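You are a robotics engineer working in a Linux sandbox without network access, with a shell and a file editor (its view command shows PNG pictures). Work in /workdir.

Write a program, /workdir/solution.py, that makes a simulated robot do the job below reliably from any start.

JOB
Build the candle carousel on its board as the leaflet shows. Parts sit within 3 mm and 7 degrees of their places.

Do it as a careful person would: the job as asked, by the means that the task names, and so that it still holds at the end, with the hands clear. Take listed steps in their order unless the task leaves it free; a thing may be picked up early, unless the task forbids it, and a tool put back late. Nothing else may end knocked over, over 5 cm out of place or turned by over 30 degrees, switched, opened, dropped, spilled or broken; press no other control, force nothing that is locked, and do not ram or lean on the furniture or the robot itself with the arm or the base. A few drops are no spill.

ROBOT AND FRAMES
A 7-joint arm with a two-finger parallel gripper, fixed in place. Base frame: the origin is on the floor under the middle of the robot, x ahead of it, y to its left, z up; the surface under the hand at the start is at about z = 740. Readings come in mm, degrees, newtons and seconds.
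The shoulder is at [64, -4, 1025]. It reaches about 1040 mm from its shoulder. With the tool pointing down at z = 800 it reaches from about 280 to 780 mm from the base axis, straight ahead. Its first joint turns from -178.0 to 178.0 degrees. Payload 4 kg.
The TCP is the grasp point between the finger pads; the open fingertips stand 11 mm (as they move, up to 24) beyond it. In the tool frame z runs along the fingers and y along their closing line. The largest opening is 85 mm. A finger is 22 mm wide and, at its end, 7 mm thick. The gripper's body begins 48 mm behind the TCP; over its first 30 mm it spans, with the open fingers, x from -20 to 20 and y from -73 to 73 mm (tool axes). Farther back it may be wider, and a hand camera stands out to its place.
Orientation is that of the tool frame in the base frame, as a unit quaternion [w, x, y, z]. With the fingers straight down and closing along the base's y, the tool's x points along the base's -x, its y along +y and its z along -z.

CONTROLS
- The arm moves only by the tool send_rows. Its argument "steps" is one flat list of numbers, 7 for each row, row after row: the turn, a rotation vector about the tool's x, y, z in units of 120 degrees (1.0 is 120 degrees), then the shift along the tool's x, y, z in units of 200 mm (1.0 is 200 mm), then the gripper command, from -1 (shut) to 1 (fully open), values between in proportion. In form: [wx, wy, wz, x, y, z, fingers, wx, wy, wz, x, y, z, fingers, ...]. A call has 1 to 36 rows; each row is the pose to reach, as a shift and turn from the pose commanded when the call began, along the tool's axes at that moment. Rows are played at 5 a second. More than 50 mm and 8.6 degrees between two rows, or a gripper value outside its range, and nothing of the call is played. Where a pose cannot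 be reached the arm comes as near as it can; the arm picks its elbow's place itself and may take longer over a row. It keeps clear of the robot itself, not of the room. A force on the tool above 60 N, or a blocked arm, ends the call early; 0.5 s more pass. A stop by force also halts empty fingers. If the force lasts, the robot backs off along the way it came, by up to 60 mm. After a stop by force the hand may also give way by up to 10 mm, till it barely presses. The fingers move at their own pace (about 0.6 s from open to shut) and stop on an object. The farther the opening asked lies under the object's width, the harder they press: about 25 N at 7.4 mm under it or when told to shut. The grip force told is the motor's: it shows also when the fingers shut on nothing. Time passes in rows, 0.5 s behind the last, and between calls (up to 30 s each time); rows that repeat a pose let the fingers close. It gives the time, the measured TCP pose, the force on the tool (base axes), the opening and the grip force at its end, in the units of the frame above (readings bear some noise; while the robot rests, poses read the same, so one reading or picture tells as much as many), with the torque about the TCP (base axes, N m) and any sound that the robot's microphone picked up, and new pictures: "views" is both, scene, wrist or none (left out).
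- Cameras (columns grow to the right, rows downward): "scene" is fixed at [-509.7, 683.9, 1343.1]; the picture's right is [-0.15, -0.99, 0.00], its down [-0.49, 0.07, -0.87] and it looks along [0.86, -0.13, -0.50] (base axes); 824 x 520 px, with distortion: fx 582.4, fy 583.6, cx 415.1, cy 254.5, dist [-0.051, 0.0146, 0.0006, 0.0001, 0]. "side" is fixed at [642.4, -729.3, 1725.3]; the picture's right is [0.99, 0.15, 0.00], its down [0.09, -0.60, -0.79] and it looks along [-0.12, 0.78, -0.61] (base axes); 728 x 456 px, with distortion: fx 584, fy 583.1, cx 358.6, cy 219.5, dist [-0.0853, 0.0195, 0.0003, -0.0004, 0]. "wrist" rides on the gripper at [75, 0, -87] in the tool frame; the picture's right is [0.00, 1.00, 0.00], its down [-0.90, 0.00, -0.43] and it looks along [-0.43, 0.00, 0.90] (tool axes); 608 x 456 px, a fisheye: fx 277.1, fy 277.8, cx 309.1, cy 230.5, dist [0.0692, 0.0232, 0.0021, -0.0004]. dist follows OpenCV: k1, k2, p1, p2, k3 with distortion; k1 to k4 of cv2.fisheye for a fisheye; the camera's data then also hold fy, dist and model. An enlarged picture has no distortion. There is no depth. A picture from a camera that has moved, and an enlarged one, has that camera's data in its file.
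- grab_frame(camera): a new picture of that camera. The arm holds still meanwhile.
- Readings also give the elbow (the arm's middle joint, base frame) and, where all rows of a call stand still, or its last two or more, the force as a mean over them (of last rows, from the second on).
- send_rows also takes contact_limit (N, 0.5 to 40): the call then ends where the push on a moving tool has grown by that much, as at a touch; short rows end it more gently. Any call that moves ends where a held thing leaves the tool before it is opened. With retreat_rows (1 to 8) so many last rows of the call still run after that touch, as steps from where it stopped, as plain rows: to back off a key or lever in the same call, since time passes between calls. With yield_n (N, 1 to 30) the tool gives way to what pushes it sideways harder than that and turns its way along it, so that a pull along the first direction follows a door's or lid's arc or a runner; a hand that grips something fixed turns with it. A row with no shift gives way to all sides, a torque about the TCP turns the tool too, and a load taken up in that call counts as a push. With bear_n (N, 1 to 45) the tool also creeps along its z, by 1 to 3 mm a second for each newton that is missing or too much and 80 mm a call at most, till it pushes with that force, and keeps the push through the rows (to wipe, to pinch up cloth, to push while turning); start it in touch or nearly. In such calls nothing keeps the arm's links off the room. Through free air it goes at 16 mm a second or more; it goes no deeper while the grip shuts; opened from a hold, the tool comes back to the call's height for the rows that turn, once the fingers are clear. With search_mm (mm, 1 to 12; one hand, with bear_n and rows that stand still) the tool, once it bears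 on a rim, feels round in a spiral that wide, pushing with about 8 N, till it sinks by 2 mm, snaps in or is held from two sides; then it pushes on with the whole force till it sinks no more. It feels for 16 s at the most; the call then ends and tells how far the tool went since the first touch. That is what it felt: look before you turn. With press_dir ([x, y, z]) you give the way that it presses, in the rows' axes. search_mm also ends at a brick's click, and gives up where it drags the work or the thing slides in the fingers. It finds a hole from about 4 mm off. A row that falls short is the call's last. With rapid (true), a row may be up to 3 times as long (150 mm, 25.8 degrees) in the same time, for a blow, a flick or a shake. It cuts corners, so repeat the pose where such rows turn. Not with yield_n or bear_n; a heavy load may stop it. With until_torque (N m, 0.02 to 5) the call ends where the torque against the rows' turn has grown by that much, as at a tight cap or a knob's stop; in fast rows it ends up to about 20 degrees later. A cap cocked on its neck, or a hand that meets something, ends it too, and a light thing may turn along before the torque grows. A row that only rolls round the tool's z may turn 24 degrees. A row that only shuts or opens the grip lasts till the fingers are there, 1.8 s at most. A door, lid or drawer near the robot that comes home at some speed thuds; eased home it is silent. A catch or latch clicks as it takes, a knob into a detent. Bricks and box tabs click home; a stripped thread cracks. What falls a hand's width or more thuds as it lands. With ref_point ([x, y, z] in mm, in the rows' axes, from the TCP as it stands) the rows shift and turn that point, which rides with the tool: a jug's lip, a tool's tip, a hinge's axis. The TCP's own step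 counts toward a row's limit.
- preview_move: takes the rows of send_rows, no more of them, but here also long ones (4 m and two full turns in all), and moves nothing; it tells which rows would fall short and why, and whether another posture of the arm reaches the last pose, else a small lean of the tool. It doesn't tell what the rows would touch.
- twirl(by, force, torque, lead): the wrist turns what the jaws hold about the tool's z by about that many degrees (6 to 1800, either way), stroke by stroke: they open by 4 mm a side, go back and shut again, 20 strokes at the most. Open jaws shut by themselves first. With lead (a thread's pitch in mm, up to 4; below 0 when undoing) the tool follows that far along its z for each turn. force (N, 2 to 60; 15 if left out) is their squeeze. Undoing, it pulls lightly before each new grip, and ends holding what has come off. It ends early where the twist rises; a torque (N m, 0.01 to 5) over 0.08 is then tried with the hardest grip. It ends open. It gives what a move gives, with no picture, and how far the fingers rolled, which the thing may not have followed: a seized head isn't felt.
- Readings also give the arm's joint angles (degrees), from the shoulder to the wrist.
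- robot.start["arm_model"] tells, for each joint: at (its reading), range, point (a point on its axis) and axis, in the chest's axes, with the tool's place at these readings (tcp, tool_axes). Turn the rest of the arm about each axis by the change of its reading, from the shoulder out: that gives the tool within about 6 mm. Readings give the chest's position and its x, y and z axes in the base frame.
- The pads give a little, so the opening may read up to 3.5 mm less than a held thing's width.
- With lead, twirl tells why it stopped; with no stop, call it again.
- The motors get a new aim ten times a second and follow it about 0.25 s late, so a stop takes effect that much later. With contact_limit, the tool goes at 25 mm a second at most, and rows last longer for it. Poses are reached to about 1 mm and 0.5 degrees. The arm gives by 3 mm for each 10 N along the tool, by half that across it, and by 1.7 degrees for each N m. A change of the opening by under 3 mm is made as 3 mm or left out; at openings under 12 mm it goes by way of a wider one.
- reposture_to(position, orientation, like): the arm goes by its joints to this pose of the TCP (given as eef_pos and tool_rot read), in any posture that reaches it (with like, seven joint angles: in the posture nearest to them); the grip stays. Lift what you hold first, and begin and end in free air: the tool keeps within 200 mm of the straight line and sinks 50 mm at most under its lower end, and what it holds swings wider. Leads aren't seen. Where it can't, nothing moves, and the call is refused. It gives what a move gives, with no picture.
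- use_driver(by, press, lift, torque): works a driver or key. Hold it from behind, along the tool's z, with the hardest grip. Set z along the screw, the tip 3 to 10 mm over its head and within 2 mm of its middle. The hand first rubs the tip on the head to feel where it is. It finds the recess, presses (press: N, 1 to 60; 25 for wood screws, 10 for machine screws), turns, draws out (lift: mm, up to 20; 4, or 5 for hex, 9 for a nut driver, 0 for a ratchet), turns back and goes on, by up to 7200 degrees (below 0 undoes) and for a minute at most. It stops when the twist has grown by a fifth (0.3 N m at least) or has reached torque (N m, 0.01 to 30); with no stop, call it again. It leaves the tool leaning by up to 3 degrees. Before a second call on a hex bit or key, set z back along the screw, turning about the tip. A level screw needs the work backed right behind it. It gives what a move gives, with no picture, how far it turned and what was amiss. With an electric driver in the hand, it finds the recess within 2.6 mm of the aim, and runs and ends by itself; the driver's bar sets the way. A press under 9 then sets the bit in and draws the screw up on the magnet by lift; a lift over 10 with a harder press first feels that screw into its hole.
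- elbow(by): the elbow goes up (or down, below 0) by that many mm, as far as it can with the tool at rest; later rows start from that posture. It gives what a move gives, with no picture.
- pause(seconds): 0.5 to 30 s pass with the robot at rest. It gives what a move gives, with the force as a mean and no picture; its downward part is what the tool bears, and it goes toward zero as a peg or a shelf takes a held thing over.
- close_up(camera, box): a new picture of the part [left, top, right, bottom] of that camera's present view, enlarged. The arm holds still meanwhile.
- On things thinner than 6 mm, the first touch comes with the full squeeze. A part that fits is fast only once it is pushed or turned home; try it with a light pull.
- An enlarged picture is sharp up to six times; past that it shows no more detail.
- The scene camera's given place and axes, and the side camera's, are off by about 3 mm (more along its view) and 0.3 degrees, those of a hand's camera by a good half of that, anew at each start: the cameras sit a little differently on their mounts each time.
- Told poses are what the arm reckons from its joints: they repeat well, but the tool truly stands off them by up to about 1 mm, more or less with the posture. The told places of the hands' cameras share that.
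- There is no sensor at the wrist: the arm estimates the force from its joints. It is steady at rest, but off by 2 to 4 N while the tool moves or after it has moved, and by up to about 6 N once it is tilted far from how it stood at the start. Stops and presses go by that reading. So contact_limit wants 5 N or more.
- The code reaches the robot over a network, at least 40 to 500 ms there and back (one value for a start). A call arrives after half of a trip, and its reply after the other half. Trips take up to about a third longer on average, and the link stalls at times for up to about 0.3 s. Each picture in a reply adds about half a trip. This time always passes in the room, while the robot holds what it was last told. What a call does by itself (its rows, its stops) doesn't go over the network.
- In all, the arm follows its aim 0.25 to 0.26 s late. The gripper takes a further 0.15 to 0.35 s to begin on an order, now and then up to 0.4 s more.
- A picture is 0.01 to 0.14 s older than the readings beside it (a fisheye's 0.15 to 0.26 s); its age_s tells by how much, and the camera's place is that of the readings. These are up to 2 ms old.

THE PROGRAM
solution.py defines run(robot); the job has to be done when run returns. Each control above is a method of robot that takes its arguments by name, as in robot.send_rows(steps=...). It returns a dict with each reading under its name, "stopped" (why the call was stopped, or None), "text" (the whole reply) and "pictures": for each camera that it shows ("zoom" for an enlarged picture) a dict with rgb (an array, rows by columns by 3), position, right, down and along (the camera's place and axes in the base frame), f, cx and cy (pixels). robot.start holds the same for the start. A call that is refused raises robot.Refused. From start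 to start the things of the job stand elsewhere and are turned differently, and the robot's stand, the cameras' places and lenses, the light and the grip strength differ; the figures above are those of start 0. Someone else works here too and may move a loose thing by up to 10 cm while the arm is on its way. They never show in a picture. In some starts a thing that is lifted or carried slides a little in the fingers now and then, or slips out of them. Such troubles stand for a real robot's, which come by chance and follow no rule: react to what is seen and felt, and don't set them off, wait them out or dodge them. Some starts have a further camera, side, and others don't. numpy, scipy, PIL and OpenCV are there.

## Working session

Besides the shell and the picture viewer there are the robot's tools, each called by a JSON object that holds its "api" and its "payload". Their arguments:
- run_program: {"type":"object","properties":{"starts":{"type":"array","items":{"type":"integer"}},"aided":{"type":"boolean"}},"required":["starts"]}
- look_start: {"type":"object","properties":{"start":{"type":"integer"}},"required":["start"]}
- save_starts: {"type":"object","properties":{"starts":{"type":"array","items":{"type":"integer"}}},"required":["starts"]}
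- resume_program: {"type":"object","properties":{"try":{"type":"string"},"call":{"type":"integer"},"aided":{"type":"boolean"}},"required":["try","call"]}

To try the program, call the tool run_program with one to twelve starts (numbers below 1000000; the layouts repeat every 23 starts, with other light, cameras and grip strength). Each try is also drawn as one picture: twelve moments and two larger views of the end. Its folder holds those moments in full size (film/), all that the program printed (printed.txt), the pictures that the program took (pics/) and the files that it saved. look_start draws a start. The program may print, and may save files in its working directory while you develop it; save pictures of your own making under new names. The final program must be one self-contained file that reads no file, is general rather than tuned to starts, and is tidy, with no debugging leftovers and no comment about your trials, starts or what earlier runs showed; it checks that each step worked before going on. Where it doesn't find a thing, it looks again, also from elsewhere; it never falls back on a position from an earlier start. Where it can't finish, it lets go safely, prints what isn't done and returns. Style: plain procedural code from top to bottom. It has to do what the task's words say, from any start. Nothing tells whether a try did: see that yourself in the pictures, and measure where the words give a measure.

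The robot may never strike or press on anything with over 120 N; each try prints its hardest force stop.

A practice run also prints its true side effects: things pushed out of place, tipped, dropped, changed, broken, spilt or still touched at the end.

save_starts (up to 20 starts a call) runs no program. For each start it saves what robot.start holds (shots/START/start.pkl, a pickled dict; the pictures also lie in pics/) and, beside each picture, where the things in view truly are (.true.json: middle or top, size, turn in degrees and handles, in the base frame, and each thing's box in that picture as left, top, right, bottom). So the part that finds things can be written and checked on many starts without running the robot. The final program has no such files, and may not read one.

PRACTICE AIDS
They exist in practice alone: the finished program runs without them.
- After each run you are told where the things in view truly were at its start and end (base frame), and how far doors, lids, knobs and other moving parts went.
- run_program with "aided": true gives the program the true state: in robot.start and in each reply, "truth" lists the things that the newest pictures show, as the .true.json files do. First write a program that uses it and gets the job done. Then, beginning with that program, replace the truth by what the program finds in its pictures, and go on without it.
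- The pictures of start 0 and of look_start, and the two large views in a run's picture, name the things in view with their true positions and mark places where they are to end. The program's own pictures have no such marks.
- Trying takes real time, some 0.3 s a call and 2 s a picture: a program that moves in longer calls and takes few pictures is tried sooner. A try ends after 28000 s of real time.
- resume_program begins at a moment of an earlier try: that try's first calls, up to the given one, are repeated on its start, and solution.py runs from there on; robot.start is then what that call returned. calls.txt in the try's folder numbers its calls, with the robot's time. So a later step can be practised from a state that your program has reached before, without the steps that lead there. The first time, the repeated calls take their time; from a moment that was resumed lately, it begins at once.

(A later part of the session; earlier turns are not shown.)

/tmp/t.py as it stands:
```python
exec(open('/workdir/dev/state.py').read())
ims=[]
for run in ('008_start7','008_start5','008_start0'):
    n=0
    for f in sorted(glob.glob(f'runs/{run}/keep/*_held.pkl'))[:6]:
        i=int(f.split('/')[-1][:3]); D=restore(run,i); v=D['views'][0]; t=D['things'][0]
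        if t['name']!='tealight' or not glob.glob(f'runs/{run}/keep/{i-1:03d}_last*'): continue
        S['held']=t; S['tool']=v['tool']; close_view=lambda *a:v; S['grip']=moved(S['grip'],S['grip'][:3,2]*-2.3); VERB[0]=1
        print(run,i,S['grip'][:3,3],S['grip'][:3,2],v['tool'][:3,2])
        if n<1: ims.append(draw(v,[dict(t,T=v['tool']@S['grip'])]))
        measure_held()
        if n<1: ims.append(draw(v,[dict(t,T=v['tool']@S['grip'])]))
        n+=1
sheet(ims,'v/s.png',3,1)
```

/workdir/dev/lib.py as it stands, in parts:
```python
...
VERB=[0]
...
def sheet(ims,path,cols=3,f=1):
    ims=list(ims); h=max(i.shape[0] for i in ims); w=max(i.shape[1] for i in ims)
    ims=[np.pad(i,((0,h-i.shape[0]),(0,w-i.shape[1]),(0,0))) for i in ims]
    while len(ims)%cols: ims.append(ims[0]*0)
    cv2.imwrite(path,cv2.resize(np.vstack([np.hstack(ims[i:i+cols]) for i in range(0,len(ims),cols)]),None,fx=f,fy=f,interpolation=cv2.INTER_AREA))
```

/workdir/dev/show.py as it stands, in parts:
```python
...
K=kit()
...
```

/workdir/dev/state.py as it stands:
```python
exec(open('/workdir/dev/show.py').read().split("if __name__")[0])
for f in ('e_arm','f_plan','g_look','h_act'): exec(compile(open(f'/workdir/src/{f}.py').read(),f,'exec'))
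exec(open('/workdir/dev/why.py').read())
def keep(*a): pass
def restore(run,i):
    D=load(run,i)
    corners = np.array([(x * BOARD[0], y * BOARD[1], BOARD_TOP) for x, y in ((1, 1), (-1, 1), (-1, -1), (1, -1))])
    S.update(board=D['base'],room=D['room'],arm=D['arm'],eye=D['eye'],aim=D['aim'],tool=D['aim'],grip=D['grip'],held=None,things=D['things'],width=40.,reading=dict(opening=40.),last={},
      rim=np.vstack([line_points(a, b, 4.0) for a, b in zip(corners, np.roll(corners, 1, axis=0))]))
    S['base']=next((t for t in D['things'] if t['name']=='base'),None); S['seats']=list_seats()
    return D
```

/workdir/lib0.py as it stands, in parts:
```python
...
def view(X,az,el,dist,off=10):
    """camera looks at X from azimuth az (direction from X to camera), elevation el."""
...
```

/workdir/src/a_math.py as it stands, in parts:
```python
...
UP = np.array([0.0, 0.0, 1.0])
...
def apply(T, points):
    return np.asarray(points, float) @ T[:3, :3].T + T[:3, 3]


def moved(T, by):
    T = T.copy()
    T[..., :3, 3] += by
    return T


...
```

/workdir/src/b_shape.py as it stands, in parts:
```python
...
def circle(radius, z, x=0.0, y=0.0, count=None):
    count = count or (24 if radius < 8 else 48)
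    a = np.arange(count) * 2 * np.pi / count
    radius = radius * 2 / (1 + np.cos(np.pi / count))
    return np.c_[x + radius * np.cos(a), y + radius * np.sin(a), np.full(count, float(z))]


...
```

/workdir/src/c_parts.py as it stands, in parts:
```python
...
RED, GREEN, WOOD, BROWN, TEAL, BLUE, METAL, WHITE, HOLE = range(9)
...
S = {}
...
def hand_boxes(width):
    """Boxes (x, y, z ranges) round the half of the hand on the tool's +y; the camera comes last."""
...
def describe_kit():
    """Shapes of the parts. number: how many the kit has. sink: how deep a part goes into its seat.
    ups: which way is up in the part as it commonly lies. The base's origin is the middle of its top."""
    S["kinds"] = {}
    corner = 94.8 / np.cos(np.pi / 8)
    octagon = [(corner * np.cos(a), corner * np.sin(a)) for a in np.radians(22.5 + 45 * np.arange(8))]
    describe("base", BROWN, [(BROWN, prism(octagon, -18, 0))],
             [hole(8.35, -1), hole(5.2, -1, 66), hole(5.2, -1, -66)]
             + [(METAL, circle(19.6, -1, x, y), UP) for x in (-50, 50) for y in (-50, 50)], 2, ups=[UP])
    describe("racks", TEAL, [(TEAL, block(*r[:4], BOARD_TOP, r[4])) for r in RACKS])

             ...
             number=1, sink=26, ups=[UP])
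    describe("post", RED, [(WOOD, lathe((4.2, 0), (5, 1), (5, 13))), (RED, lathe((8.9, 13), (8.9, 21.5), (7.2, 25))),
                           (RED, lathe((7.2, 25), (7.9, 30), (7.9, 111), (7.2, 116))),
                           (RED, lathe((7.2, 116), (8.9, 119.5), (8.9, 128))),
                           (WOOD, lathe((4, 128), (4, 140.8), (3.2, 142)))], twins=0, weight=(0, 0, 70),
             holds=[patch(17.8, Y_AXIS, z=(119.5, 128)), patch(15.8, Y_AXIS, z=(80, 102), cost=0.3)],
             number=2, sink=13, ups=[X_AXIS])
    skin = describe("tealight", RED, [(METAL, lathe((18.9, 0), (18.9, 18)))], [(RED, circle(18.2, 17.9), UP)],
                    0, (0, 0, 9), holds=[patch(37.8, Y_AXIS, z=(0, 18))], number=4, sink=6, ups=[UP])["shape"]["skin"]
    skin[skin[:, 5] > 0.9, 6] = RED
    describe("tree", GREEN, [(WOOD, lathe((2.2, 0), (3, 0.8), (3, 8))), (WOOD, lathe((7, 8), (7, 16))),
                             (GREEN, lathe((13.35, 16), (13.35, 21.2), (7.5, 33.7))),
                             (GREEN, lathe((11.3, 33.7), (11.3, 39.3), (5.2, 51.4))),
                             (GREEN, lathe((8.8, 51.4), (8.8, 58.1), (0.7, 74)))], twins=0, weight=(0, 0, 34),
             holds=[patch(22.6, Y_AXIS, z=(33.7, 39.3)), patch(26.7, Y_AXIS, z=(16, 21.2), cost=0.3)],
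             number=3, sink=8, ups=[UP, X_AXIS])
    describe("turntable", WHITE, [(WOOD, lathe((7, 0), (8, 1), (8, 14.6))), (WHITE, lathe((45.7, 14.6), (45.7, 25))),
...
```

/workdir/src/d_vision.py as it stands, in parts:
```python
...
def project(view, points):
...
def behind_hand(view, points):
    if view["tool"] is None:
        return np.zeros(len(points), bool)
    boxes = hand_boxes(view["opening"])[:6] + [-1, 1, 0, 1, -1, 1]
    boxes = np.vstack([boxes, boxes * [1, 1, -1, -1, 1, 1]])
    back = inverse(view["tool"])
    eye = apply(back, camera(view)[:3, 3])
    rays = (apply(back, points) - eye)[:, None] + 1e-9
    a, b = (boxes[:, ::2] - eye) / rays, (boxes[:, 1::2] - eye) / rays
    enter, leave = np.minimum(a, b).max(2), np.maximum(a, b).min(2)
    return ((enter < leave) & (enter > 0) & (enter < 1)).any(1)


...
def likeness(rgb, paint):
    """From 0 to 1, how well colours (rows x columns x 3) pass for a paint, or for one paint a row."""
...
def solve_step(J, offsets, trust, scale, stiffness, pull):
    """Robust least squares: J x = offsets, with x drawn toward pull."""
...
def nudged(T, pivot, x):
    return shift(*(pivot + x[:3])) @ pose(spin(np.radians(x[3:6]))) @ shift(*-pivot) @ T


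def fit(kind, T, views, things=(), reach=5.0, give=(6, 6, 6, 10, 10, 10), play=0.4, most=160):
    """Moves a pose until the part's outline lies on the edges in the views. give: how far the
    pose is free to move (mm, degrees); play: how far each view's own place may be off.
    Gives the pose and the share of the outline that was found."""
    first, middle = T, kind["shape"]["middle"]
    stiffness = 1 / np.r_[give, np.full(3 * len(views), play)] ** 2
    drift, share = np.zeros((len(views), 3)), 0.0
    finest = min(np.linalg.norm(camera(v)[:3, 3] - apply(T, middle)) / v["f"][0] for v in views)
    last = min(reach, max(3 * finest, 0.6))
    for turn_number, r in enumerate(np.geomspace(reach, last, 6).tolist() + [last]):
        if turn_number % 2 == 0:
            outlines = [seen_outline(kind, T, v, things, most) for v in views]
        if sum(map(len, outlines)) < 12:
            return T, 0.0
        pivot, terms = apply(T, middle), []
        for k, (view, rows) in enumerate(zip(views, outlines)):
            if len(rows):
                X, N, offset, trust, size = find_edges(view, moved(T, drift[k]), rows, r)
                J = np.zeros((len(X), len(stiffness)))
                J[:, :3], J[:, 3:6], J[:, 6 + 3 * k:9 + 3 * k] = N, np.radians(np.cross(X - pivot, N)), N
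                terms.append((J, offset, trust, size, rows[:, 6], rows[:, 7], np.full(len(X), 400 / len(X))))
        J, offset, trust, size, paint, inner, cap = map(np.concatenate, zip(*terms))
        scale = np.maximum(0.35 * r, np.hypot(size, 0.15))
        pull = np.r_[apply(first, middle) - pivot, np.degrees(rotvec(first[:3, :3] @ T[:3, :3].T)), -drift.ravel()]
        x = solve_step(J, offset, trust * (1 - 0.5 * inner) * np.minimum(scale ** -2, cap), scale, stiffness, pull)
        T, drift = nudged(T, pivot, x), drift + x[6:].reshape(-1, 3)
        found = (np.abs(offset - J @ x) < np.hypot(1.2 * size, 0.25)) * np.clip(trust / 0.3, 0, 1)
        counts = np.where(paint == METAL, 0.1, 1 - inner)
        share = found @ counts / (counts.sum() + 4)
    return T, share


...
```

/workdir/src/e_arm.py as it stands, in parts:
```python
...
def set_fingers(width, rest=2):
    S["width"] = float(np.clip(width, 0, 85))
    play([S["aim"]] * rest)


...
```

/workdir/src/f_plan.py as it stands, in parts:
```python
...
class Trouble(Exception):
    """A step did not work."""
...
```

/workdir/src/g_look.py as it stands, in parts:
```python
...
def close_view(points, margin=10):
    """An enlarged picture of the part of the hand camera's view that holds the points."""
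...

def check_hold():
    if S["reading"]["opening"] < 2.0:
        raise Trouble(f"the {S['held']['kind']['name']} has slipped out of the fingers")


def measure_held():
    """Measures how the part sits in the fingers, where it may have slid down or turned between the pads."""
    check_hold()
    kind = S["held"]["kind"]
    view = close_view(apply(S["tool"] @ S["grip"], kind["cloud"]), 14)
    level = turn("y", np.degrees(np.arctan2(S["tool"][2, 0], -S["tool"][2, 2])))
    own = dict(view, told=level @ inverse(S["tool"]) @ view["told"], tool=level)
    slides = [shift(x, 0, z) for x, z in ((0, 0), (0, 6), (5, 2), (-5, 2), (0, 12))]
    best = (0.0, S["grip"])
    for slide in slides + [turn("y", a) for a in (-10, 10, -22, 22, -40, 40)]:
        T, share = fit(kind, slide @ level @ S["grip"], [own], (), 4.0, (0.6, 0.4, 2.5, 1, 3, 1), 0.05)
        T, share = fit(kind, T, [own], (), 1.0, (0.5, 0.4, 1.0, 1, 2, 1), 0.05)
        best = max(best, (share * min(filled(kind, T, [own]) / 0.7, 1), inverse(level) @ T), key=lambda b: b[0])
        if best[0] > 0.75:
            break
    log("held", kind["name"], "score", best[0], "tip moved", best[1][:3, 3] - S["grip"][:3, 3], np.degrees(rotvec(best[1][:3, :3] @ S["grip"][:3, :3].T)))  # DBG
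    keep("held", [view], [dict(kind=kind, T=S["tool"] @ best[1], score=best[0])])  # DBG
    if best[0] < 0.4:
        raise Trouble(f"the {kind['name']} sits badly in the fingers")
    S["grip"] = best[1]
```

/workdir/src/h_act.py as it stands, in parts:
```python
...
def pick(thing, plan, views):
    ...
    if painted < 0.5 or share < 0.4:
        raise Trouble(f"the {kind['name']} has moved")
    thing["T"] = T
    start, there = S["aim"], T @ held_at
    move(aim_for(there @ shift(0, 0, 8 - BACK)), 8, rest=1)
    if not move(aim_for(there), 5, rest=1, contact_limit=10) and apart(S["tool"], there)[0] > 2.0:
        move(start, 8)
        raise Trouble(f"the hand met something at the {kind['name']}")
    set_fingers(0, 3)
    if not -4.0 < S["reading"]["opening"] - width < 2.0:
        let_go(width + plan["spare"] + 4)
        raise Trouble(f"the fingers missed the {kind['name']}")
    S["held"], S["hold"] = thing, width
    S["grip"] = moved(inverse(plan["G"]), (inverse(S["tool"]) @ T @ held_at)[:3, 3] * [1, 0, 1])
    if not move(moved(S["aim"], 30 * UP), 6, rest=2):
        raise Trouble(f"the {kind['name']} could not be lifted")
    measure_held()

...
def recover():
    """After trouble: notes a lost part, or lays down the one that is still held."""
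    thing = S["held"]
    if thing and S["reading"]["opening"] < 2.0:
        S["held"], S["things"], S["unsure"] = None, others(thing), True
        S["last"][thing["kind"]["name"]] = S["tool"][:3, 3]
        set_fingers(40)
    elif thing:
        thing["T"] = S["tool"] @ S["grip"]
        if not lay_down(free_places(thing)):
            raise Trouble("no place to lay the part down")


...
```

View /workdir/v/s.png

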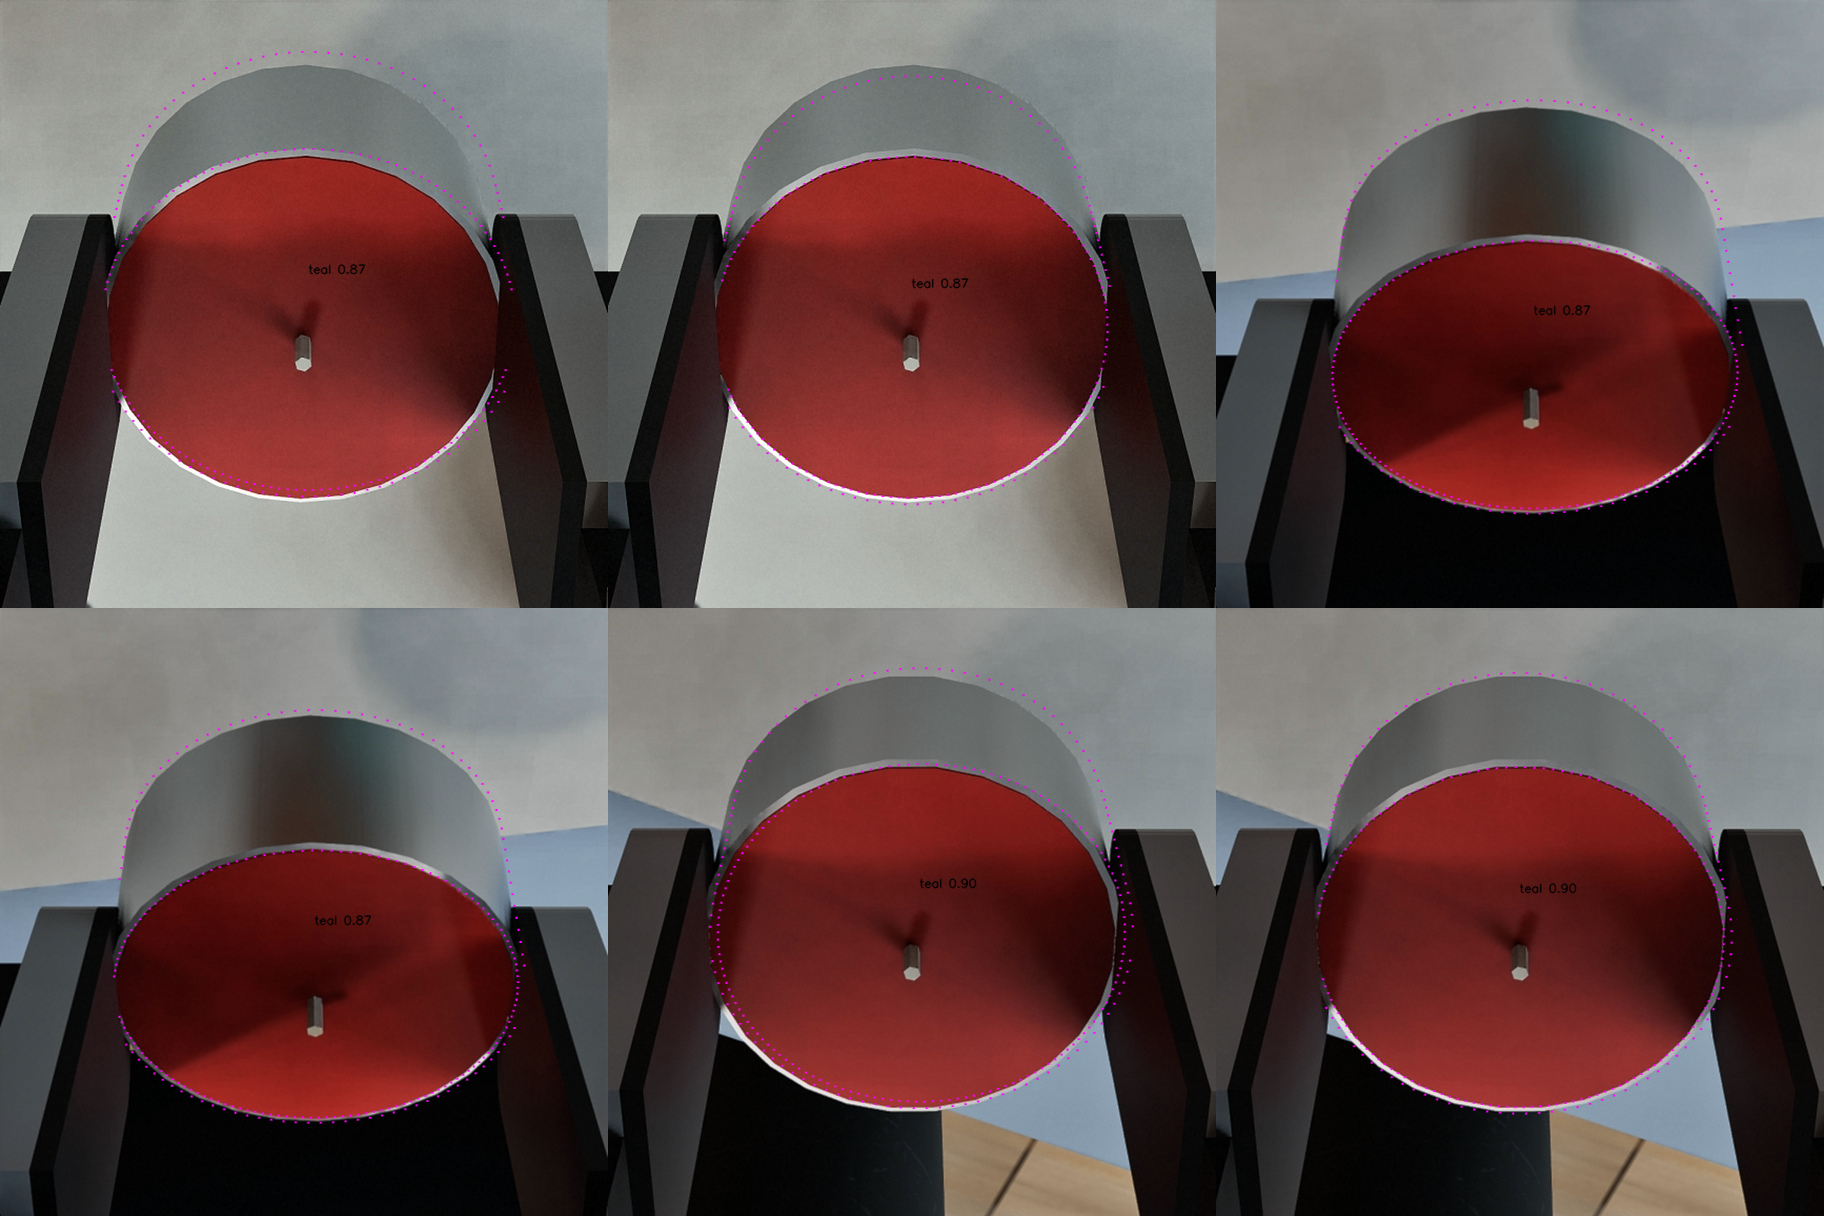

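```bash
cd /workdir && python - <<'E'
import re
p='src/d_vision.py'; s=open(p).read()
s=s.replace('boxes = hand_boxes(view["opening"])[:6] + [-1, 1, 0, 1, -1, 1]','boxes = hand_boxes(view["opening"])[:6] + [-1, 1, -1, 1, -1, 1]')
s=s.replace('stiffness = 1 / np.r_[give, np.full(3 * len(views), play)] ** 2\n    drift, share = np.zeros((len(views), 3)), 0.0',
 'stiffness = 1 / np.r_[give, np.full(3 * len(views), play), 0.1] ** 2\n    drift, share = np.zeros((len(views), 3)), 0.0')
s=s.replace('''                J[:, :3], J[:, 3:6], J[:, 6 + 3 * k:9 + 3 * k] = N, np.radians(np.cross(X - pivot, N)), N
''','''                J[:, :3], J[:, 3:6], J[:, 6 + 3 * k:9 + 3 * k] = N, np.radians(np.cross(X - pivot, N)), N
                J[:, -1] = rows[:, 6] != HOLE
''')
s=s.replace('-drift.ravel()]\n        x = solve_step(J, offset, trust * (1','-drift.ravel(), 0]\n        x = solve_step(J, offset, trust * (1')
s=s.replace('T, drift = nudged(T, pivot, x), drift + x[6:].reshape(-1, 3)','T, drift = nudged(T, pivot, x), drift + x[6:-1].reshape(-1, 3)')
open(p,'w').write(s)
E
python /tmp/t.py; grep -h "^reading" runs/008_start7/log.txt | awk '{print $10,$11,$12,$13}' | head -0; grep -B2 "^held" runs/008_start7/log.txt | head -20
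```

```text
008_start7 5 [-0.36  0.   34.71] [-0.  0. -1.] [ 0.  0. -1.]
held tealight score 0.8962907831462851 tip moved [-5.41 -0.54  4.72] [ 0.04 -4.35  0.  ]
008_start7 13 [ 0.53  0.   33.32] [-0.  0. -1.] [ 0.1   0.08 -0.99]
held tealight score 0.8248867337614736 tip moved [-0.29  0.21 -0.71] [ 0.01  0.39 -0.02]
008_start7 17 [ 0.17  0.   34.87] [-0.  0. -1.] [-0.  0. -1.]
held tealight score 0.791290450916172 tip moved [-5.28  0.5   5.23] [ 0.28 -5.23  0.02]
008_start5 5 [ 7.76  0.   34.78] [-0.26  0.   -0.97] [-0.26  0.04 -0.96]
held tealight score 0.8877391167535874 tip moved [-0.3  -0.35  0.15] [-0.02 -0.18  0.01]
008_start5 15 [-0.15  0.   33.51] [-0.  0. -1.] [ 0.   -0.02 -1.  ]
held tealight score 0.8511843896052232 tip moved [-4.73 -0.39  3.35] [-0.34 -4.06 -0.01]
008_start5 19 [-0.03  0.   34.57] [-0.  0. -1.] [-0.01 -0.02 -1.  ]
held tealight score 0.90761867290609 tip moved [-0.54 -0.36 -0.63] [ 0.02 -0.53  0.  ]
008_start0 5 [-0.37  0.   34.91] [-0.  0. -1.] [-0. -0. -1.]
held tealight score 0.9094267279469131 tip moved [-0.53 -0.72 -0.25] [-0.43 -0.87 -0.01]
008_start0 11 [ 0.79  0.   34.79] [-0.  0. -1.] [-0.   -0.01 -1.  ]
held tealight score 0.886508854261795 tip moved [-0.31 -0.8   0.46] [-0.39 -0.32 -0.  ]
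008_start0 17 [ 0.33  0.   35.55] [-0.  0. -1.] [-0. -0. -1.]
held tealight score 0.9048290190537501 tip moved [-0.48 -0.72  0.25] [ 0.02 -1.01  0.01]
reading 109.3 [216.6 477.2 816.3] [0.8, -2.6, -1.8] 35.6 42.9 [67.1, 41.1, -7.5, 92.9, 6.9, 46.2, -7.3] None []
   aim error [ 0.8 -0.3  0.4] 0.33 9 {}
held tealight score 0.87 tip moved [-5.45 -0.57  5.11] [ 0.14 -4.07 -0.08]
--
reading 114.1 [528.8 329.  822.7] [-2.0, -2.8, -1.1] 35.6 43.0 [36.9, 45.2, 2.7, 81.8, -1.5, 48.8, -4.2] None []
   aim error [ 0.2 -0.9  0. ] 0.36 19 {}
held tealight score 0.89 tip moved [-0.45  0.89 -0.26] [ 0.1  -0.65 -0.04]
--
reading 158.7 [524.  326.2 826.4] [-0.3, -1.0, -3.6] 36.1 42.9 [33.9, 42.7, -1.2, 86.9, 0.1, 42.9, 9.8] None []
   aim error [0.2 0.2 0.2] 0.37 9 {}
held tealight score 0.89 tip moved [-2.71  0.17  1.96] [ 0.   -1.59 -0.  ]
--
reading 163.3 [238.1 489.7 809.6] [-0.4, -0.4, 1.7] 36.1 42.7 [65.9, 42.9, -6.4, 90.6, 5.9, 45.4, 0.0] None []
   aim error [ 0.7  1.2 -0.4] 0.33 18 {}
held tealight score 0.9 tip moved [-0.1  -0.56 -0.17] [-0.01 -0.06  0.09]
--
reading 195.4 [340.2 400.1 816.5] [1.2, -2.3, -2.5] 36.4 42.4 [63.4, 39.8, 13.7, 96.1, -12.5, 45.6, -46.4] None []
   aim error [0.4 0.2 0.4] 0.25 9 {}
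held tealight score 0.87 tip moved [-3.36  0.69  3.58] [ 0.24 -3.03 -0.  ]
--
```

```bash
cd /workdir && cat > /tmp/t2.py <<'E'
exec(open('/workdir/dev/state.py').read())
import matplotlib
E
python /tmp/t2.py 2>&1 | tail -1; cat > /tmp/t2.py <<'E'
exec(open('/workdir/dev/state.py').read())
ims=[]
for run,i in (('008_start7',5),('008_start7',17),('008_start5',15),('008_start0',5)):
    D=restore(run,i); v=D['views'][0]; G=moved(S['grip'],S['grip'][:3,2]*-2.3); T=v['tool']@G
    g=np.stack(np.meshgrid(np.linspace(-22,22,440),np.linspace(-22,22,440),[17.9]),-1)[:,:,0]
    u=project(v,apply(T,g.reshape(-1,3))).reshape(440,440,2).astype(np.float32)
    im=cv2.remap(v['levels'][0],u[...,0],u[...,1],cv2.INTER_LINEAR)
    m=(likeness(im,RED)>.5).astype(np.uint8); n,l,st,c=cv2.connectedComponentsWithStats(m); k=l[220,150]; print(st[k]/10,v['opening'],G[:3,0])
    im=im[:,:,::-1].copy(); cv2.circle(im,tuple(int(x) for x in c[k]),182,(0,255,0),1); ims.append(im)
sheet(ims,'v/s.png',4,1)
E
python /tmp/t2.py
```

```text
ModuleNotFoundError: No module named 'matplotlib'
[    4.5     0.     36.7    44.  11012.3] 35.6 [-1.  0.  0.]
[    3.7     2.     40.3    42.  11597.8] 36.4 [-1.  0.  0.]
[    4.8     1.3    39.2    42.7 11308.6] 36.7 [-1.  0.  0.]
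[    4.1     0.     36.8    44.  11276.7] 37.6 [-1.  0.  0.]
```

View /workdir/v/s.png

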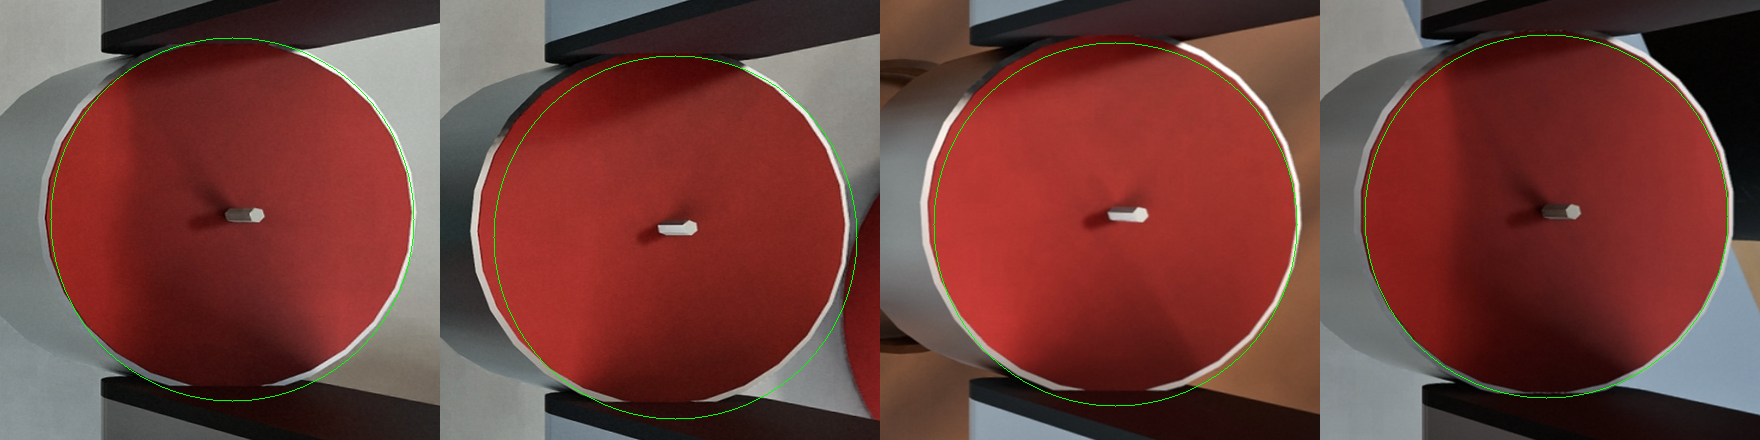

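```bash
cd /workdir && for s in 0 2 5 7; do echo start $s; grep -B2 "^held" runs/008_start$s/log.txt | grep -v "aim error\|^--" | sed 's/\[[^]]*\]//g' | awk '/^reading/{o=$3" "$4} /^held/{print $2,o}' | uniq -c | head -12 | tr '\n' ';'; echo; done; ls runs/008_start7; tail -30 runs/008_start7/printed.txt | cut -c1-300 | uniq
```

```text
start 0
      1 tealight 37.6 25.1;      1 tealight 37.6 25.3;      1 tealight 37.2 25.0;      1 tealight 37.2 24.2;      1 tealight 37.6 24.9;      1 tealight 37.6 25.1;      1 tealight 36.8 24.5;      1 tealight 36.8 24.6;      1 tealight 36.8 24.8;      1 turntable 21.6 24.9;      1 turntable 21.6 24.6;      1 turntable 21.6 24.9;
start 2
      1 tealight 37.3 21.6;      2 tealight 37.3 21.8;      1 tealight 37.6 21.6;      1 tealight 37.6 21.4;      1 tealight 37.3 22.1;      1 tealight 37.3 21.5;      1 tealight 37.3 21.4;      1 tealight 37.0 22.2;      2 tealight 37.0 21.6;      1 tealight 37.0 22.0;      1 tealight 37.0 20.9;      1 tealight 37.3 22.2;
start 5
      1 tealight 36.7 41.3;      1 tealight 36.7 41.8;      2 tealight 36.7 41.4;      1 tealight 36.7 41.9;      1 tealight 36.7 42.5;      1 tealight 36.7 42.8;      1 tealight 36.7 42.4;      1 tealight 37.1 42.0;      1 tealight 37.1 42.3;      1 tealight 35.9 42.8;      1 tealight 35.9 42.4;      1 tealight 35.9 42.8;
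start 7
      1 tealight 35.6 42.9;      1 tealight 35.6 43.0;      1 tealight 36.1 42.9;      1 tealight 36.1 42.7;      1 tealight 36.4 42.4;      1 tealight 36.4 42.7;      1 tealight 36.4 42.6;      1 tealight 36.4 42.2;      1 tealight 36.4 42.9;      1 tealight 36.7 42.9;      1 tealight 36.7 43.0;      1 tealight 36.7 42.4;
calls.txt
film
film.png
keep
log.txt
pics
printed.txt
solution.py
At 133 s: the tealight does not sit right.
At 245 s: the tealight does not sit right.
At 367 s: the tealight does not sit right.
At 478 s: the tealight does not sit right.
At 581 s: the tealight does not sit right.
At 680 s: the tealight does not sit right.
At 756 s: the base is not as it was.
At 794 s: the base is not as it was.
Not done: tealight, tealight, tealight, tealight, turntable, tree, tree, tree, post, post, beam, spindle, hub, vane, vane, vane, vane, vane, vane
```

```bash
cd /workdir && python - <<'E'
def sub(p,a,b,n=1):
    s=open(p).read(); assert s.count(a)>=1,(p,a); open(p,'w').write(s.replace(a,b) if n==0 else s.replace(a,b,n))
sub('src/c_parts.py','number=4, sink=6, ups=[UP])["shape"]["skin"]','number=4, sink=6, ups=[UP],\n                    squeeze=2.5)["shape"]["skin"]')
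sub('src/c_parts.py','''    ups: which way is up in the part as it commonly lies. The base's origin is the middle of its top."""''','''    ups: which way is up in the part as it commonly lies. squeeze: how far the fingers may shut on
    a soft part. The base's origin is the middle of its top."""''')
sub('src/g_look.py','''    if S["reading"]["opening"] < 2.0:
        raise Trouble(f"the {S['held']['kind']['name']} has slipped''','''    if hand_empty():
        raise Trouble(f"the {S['held']['kind']['name']} has slipped''')
sub('src/g_look.py','def check_hold():','''def hand_empty():
    return S["reading"]["opening"] < 2.0 or S["reading"]["grasp_force"] < 2.0


def check_hold():''')
sub('src/g_look.py','''    view = close_view(apply(S["tool"] @ S["grip"], kind["cloud"]), 14)
''','''    view = close_view(apply(S["tool"] @ S["grip"], kind["cloud"]), 14)
    if "squeeze" in kind:
        edges = kind["shape"]["edges"].copy()
        edges[:, 1] *= min(1.0, (S["reading"]["opening"] + 0.2) / S["hold"])
        kind = dict(kind, shape=dict(kind["shape"], edges=edges))
''')
sub('src/h_act.py','''    set_fingers(0, 3)
    if not -4.0 < S["reading"]["opening"] - width < 2.0:''','''    set_fingers(width - kind.get("squeeze", width), 3)
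    if hand_empty() or not -4.0 < S["reading"]["opening"] - width < 3.0:''')
sub('src/h_act.py','if thing and S["reading"]["opening"] < 2.0:','if thing and hand_empty():')
E
cat > /tmp/t.py <<'E'
exec(open('/workdir/dev/state.py').read())
ims=[]
for run in ('008_start7','008_start5','008_start0'):
    for f in sorted(glob.glob(f'runs/{run}/keep/*_held.pkl'))[:6]:
        i=int(f.split('/')[-1][:3]); D=restore(run,i); v=D['views'][0]; t=D['things'][0]
        if t['name']!='tealight' or not glob.glob(f'runs/{run}/keep/{i-1:03d}_last*'): continue
        S['held']=t; S['tool']=v['tool']; close_view=lambda *a:v; S['grip']=moved(S['grip'],S['grip'][:3,2]*-2.3); VERB[0]=1
        S['reading']=dict(opening=v['opening'],grasp_force=20); S['hold']=37.8
        measure_held()
E
python /tmp/t.py; ls runs/008_start0/keep | tail -22 | tr '\n' ' '; python dev/show.py 008_start0 41 42 43 c=3
```

```text
held tealight score 0.8766823717782241 tip moved [-0.19 -0.5  -0.86] [0.05 0.13 0.04]
held tealight score 0.912087152063425 tip moved [ 0.61  0.19 -1.83] [0.01 0.83 0.  ]
held tealight score 0.884222673872926 tip moved [-0.22  0.68 -0.11] [ 0.34 -0.64 -0.  ]
held tealight score 0.8896367174335863 tip moved [ 0.02 -0.35 -0.31] [-0.05 -0.11  0.02]
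held tealight score 0.8836723824967551 tip moved [-0.33 -0.58 -1.17] [-0.36 -0.01  0.01]
held tealight score 0.8896143179296214 tip moved [ 0.06 -0.36 -1.35] [ 0.06 -0.16  0.01]
held tealight score 0.9094267279469131 tip moved [-0.53 -0.72 -0.25] [-0.43 -0.87 -0.01]
held tealight score 0.8813715799915796 tip moved [-0.05 -0.79  0.14] [-0.4  -0.15 -0.  ]
held tealight score 0.9048290190537501 tip moved [-0.48 -0.72  0.25] [ 0.02 -1.01  0.01]
022_last.pkl 023_held.pkl 024_held.pkl 025_carrier.pkl 026_held.pkl 027_carrier.pkl 028_seated.pkl 029_inspect.pkl 030_last.pkl 031_held.pkl 032_held.pkl 033_carrier.pkl 034_held.pkl 035_carrier.pkl 036_seated.pkl 037_seated.pkl 038_seated.pkl 039_inspect.pkl 040_last.pkl 041_held.pkl 042_held.pkl 043_carrier.pkl 
```

View /workdir/v/s.png

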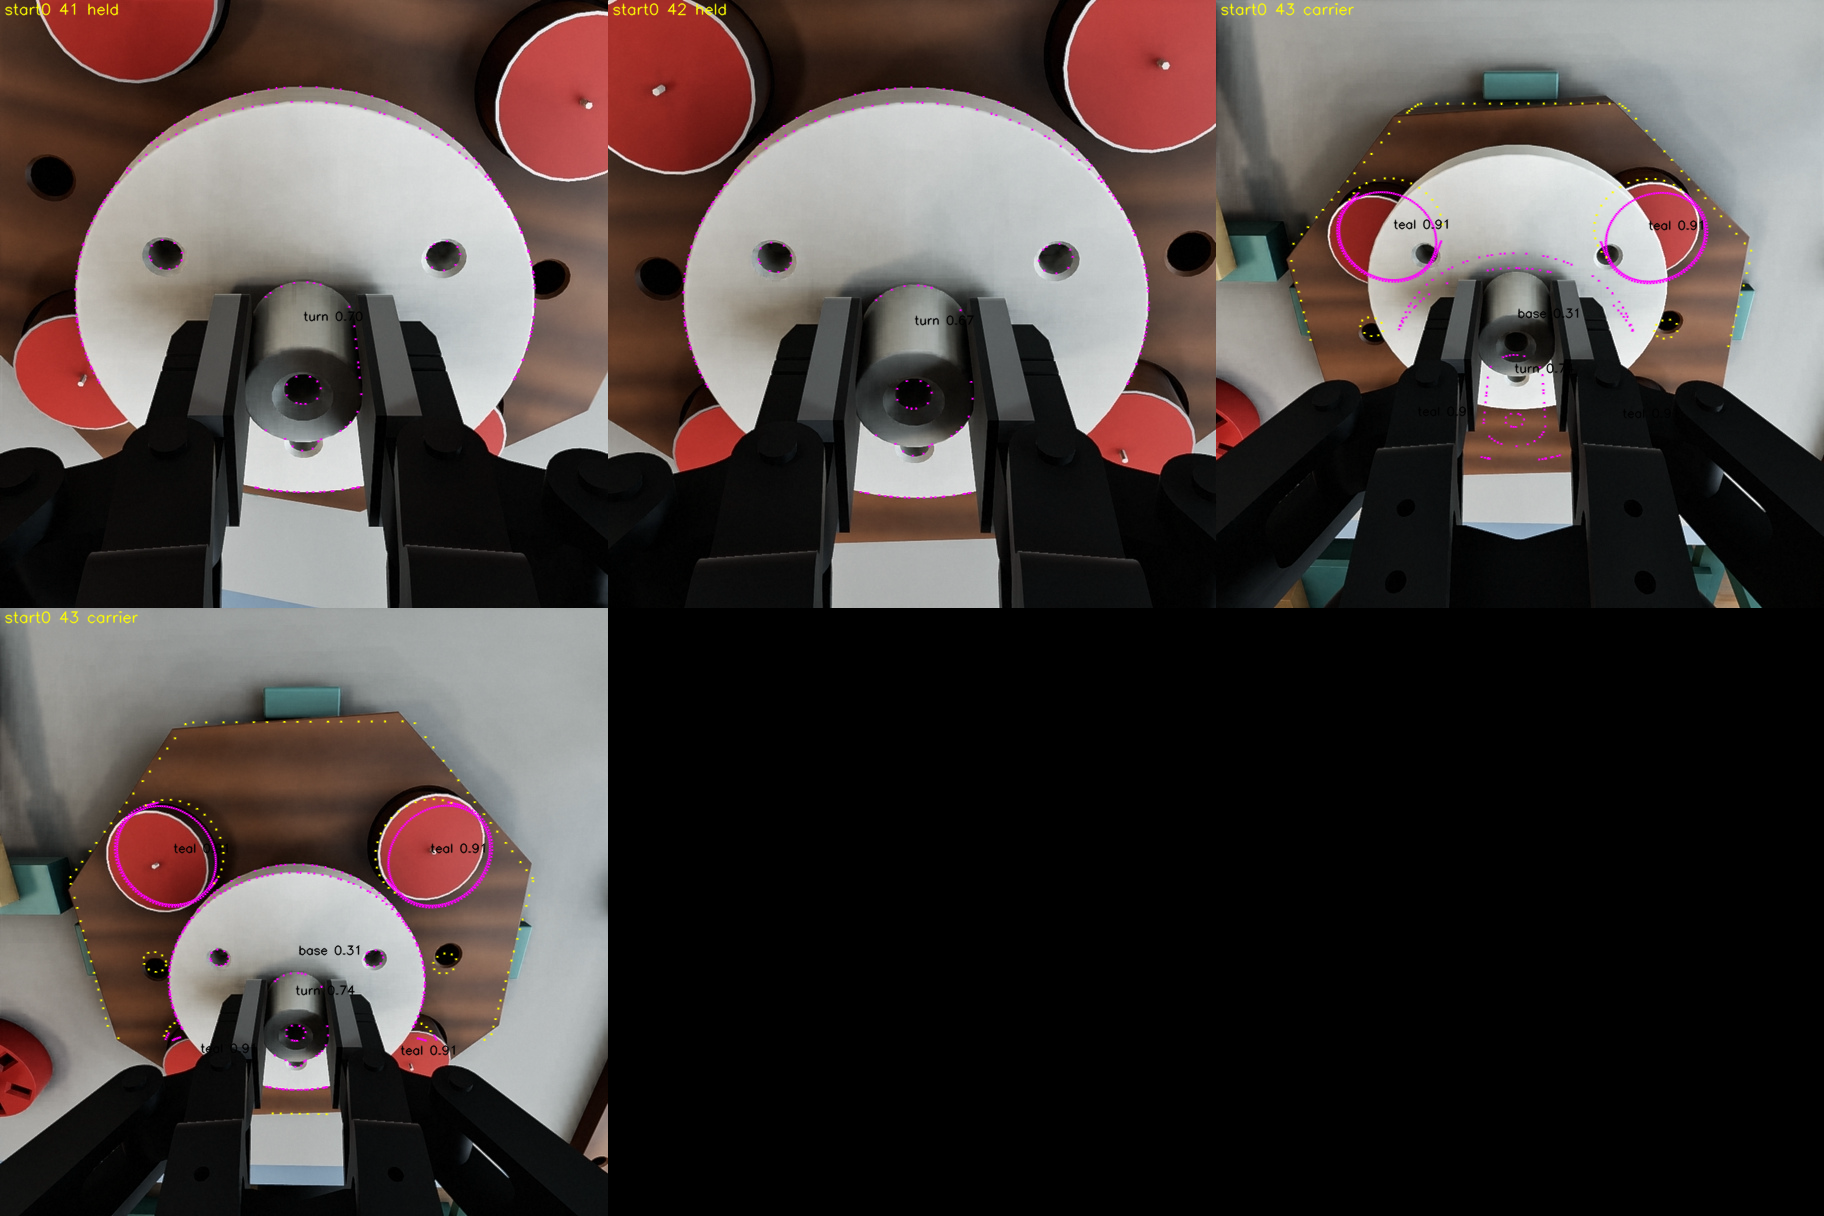

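```bash
cd /workdir && python - <<'E'
exec(open('dev/state.py').read())
for n,k in K.items():
    if 'holds' in k: print(n,[r[2,:3].round(2).tolist() for r in k['rests']])
E
grep -v "^reading\|aim error\|   try\|kept\|^travel\|^found" runs/008_start0/log.txt | head -30 | cut -c1-220
```

```text
hub [[1.0, 0.0, 0.0], [0.78, 0.0, -0.63], [-0.0, -0.0, 1.0]]
post [[1.0, 0.0, 0.0], [-0.0, -0.0, 1.0], [0.0, 0.0, -1.0]]
tealight [[1.0, 0.0, 0.0], [-0.0, -0.0, 1.0], [0.0, 0.0, -1.0]]
tree [[-0.0, -0.0, 1.0], [0.99, 0.0, -0.11]]
turntable [[1.0, 0.0, 0.0], [0.53, 0.0, -0.85], [-0.0, -0.0, 1.0], [0.0, 0.0, -1.0]]
beam [[1.0, 0.0, 0.0], [0.0, 1.0, 0.0], [-0.0, -0.0, 1.0]]
spindle [[0.99, 0.0, 0.11]]
vane [[1.0, 0.0, 0.0], [0.14, 0.97, 0.2], [0.13, -0.86, -0.5], [0.1, -0.97, 0.2], [0.0, 0.52, 0.85], [-0.0, 0.21, -0.98], [0.0, -0.88, 0.48], [-0.07, 0.41, -0.91], [-0.13, -0.64, 0.76]]
base [419.17 434.29 770.02] -45.06 0.9 [-0.86  0.04 -2.11] [ 0.13 -0.06 -0.02]
=== seat tealight  go 1 t 54.5 cpu 33.71
inspect tealight [-114.65 -140.1    -7.95] tilt 0.29 score 0.91 0.93 moved 3.23
not in its place hub [-152.23  -23.92    7.95]
plan tealight 1.14 (0.98, 0.0, 0.16) spare 10.0 tilts 0.29 0.01 tcp in part [-0.    0.   32.42]
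last look tealight there 0.92 share 0.91 moved 0.19
held tealight score 0.9 tip moved [-1.44 -0.73  0.93] [-0.33 -1.33 -0.05]
held tealight score 0.87 tip moved [-0.4   0.64 -0.12] [ 0.21  0.21 -0.01]
carrier base share 0.9 moved [-0.01  0.47  0.09] [ 0. -0. -0.]
insert tealight go 0 height 0.84 force [-0.3, 0.1, 1.3] side [ 0.27 -0.69]
seated tealight score 0.93 off 2.3 [1.17 0.4  1.92] tilt 0.41 yaw -0.28
=== seat tealight  go 1 t 126.3 cpu 35.63
inspect tealight [-273.29 -153.18   -7.9 ] tilt 0.42 score 0.91 0.93 moved 3.7
plan tealight 1.09 (0.98, 0.0, 0.1) spare 10.0 tilts 0.42 0.01 tcp in part [-0.    0.   32.42]
last look tealight there 0.92 share 0.91 moved 0.22
held tealight score 0.87 tip moved [-1.15 -0.79  1.56] [-0.37 -0.66  0.03]
held tealight score 0.88 tip moved [-0.28  0.25 -0.46] [-0.03 -0.06  0.05]
carrier base share 0.67 moved [ 0.55 -0.03  0.01] [-0.   -0.   -0.01]
insert tealight go 0 height 0.98 force [-0.1, -0.2, 0.5] side [-0.73  0.23]
seated tealight score 0.93 off 1.88 [-0.09  0.89  1.61] tilt 0.53 yaw -0.1
=== seat tealight  go 1 t 167.2 cpu 36.88
inspect tealight [-211.55 -130.88   -7.96] tilt 0.32 score 0.91 0.93 moved 3.14
plan tealight 1.18 (0.98, 0.05, 0.14) spare 10.0 tilts 0.32 0.01 tcp in part [-0.    0.   32.42]
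last look tealight there 0.94 share 0.9 moved 0.56
held tealight score 0.89 tip moved [-1.26 -0.74  1.33] [ 0.23 -1.33  0.05]
held tealight score 0.87 tip moved [-0.1   0.18  0.12] [ 0.03 -0.08  0.04]
carrier base share 0.77 moved [ 0.61 -0.12 -0.05] [-0.   -0.   -0.01]
insert tealight go 0 height 0.72 force [1.0, 0.8, -0.2] side [-0.09  0.15]
seated tealight score 0.93 off 1.86 [0.23 0.73 1.67] tilt 0.49 yaw 0.14
=== seat tealight  go 1 t 212.2 cpu 37.99
```

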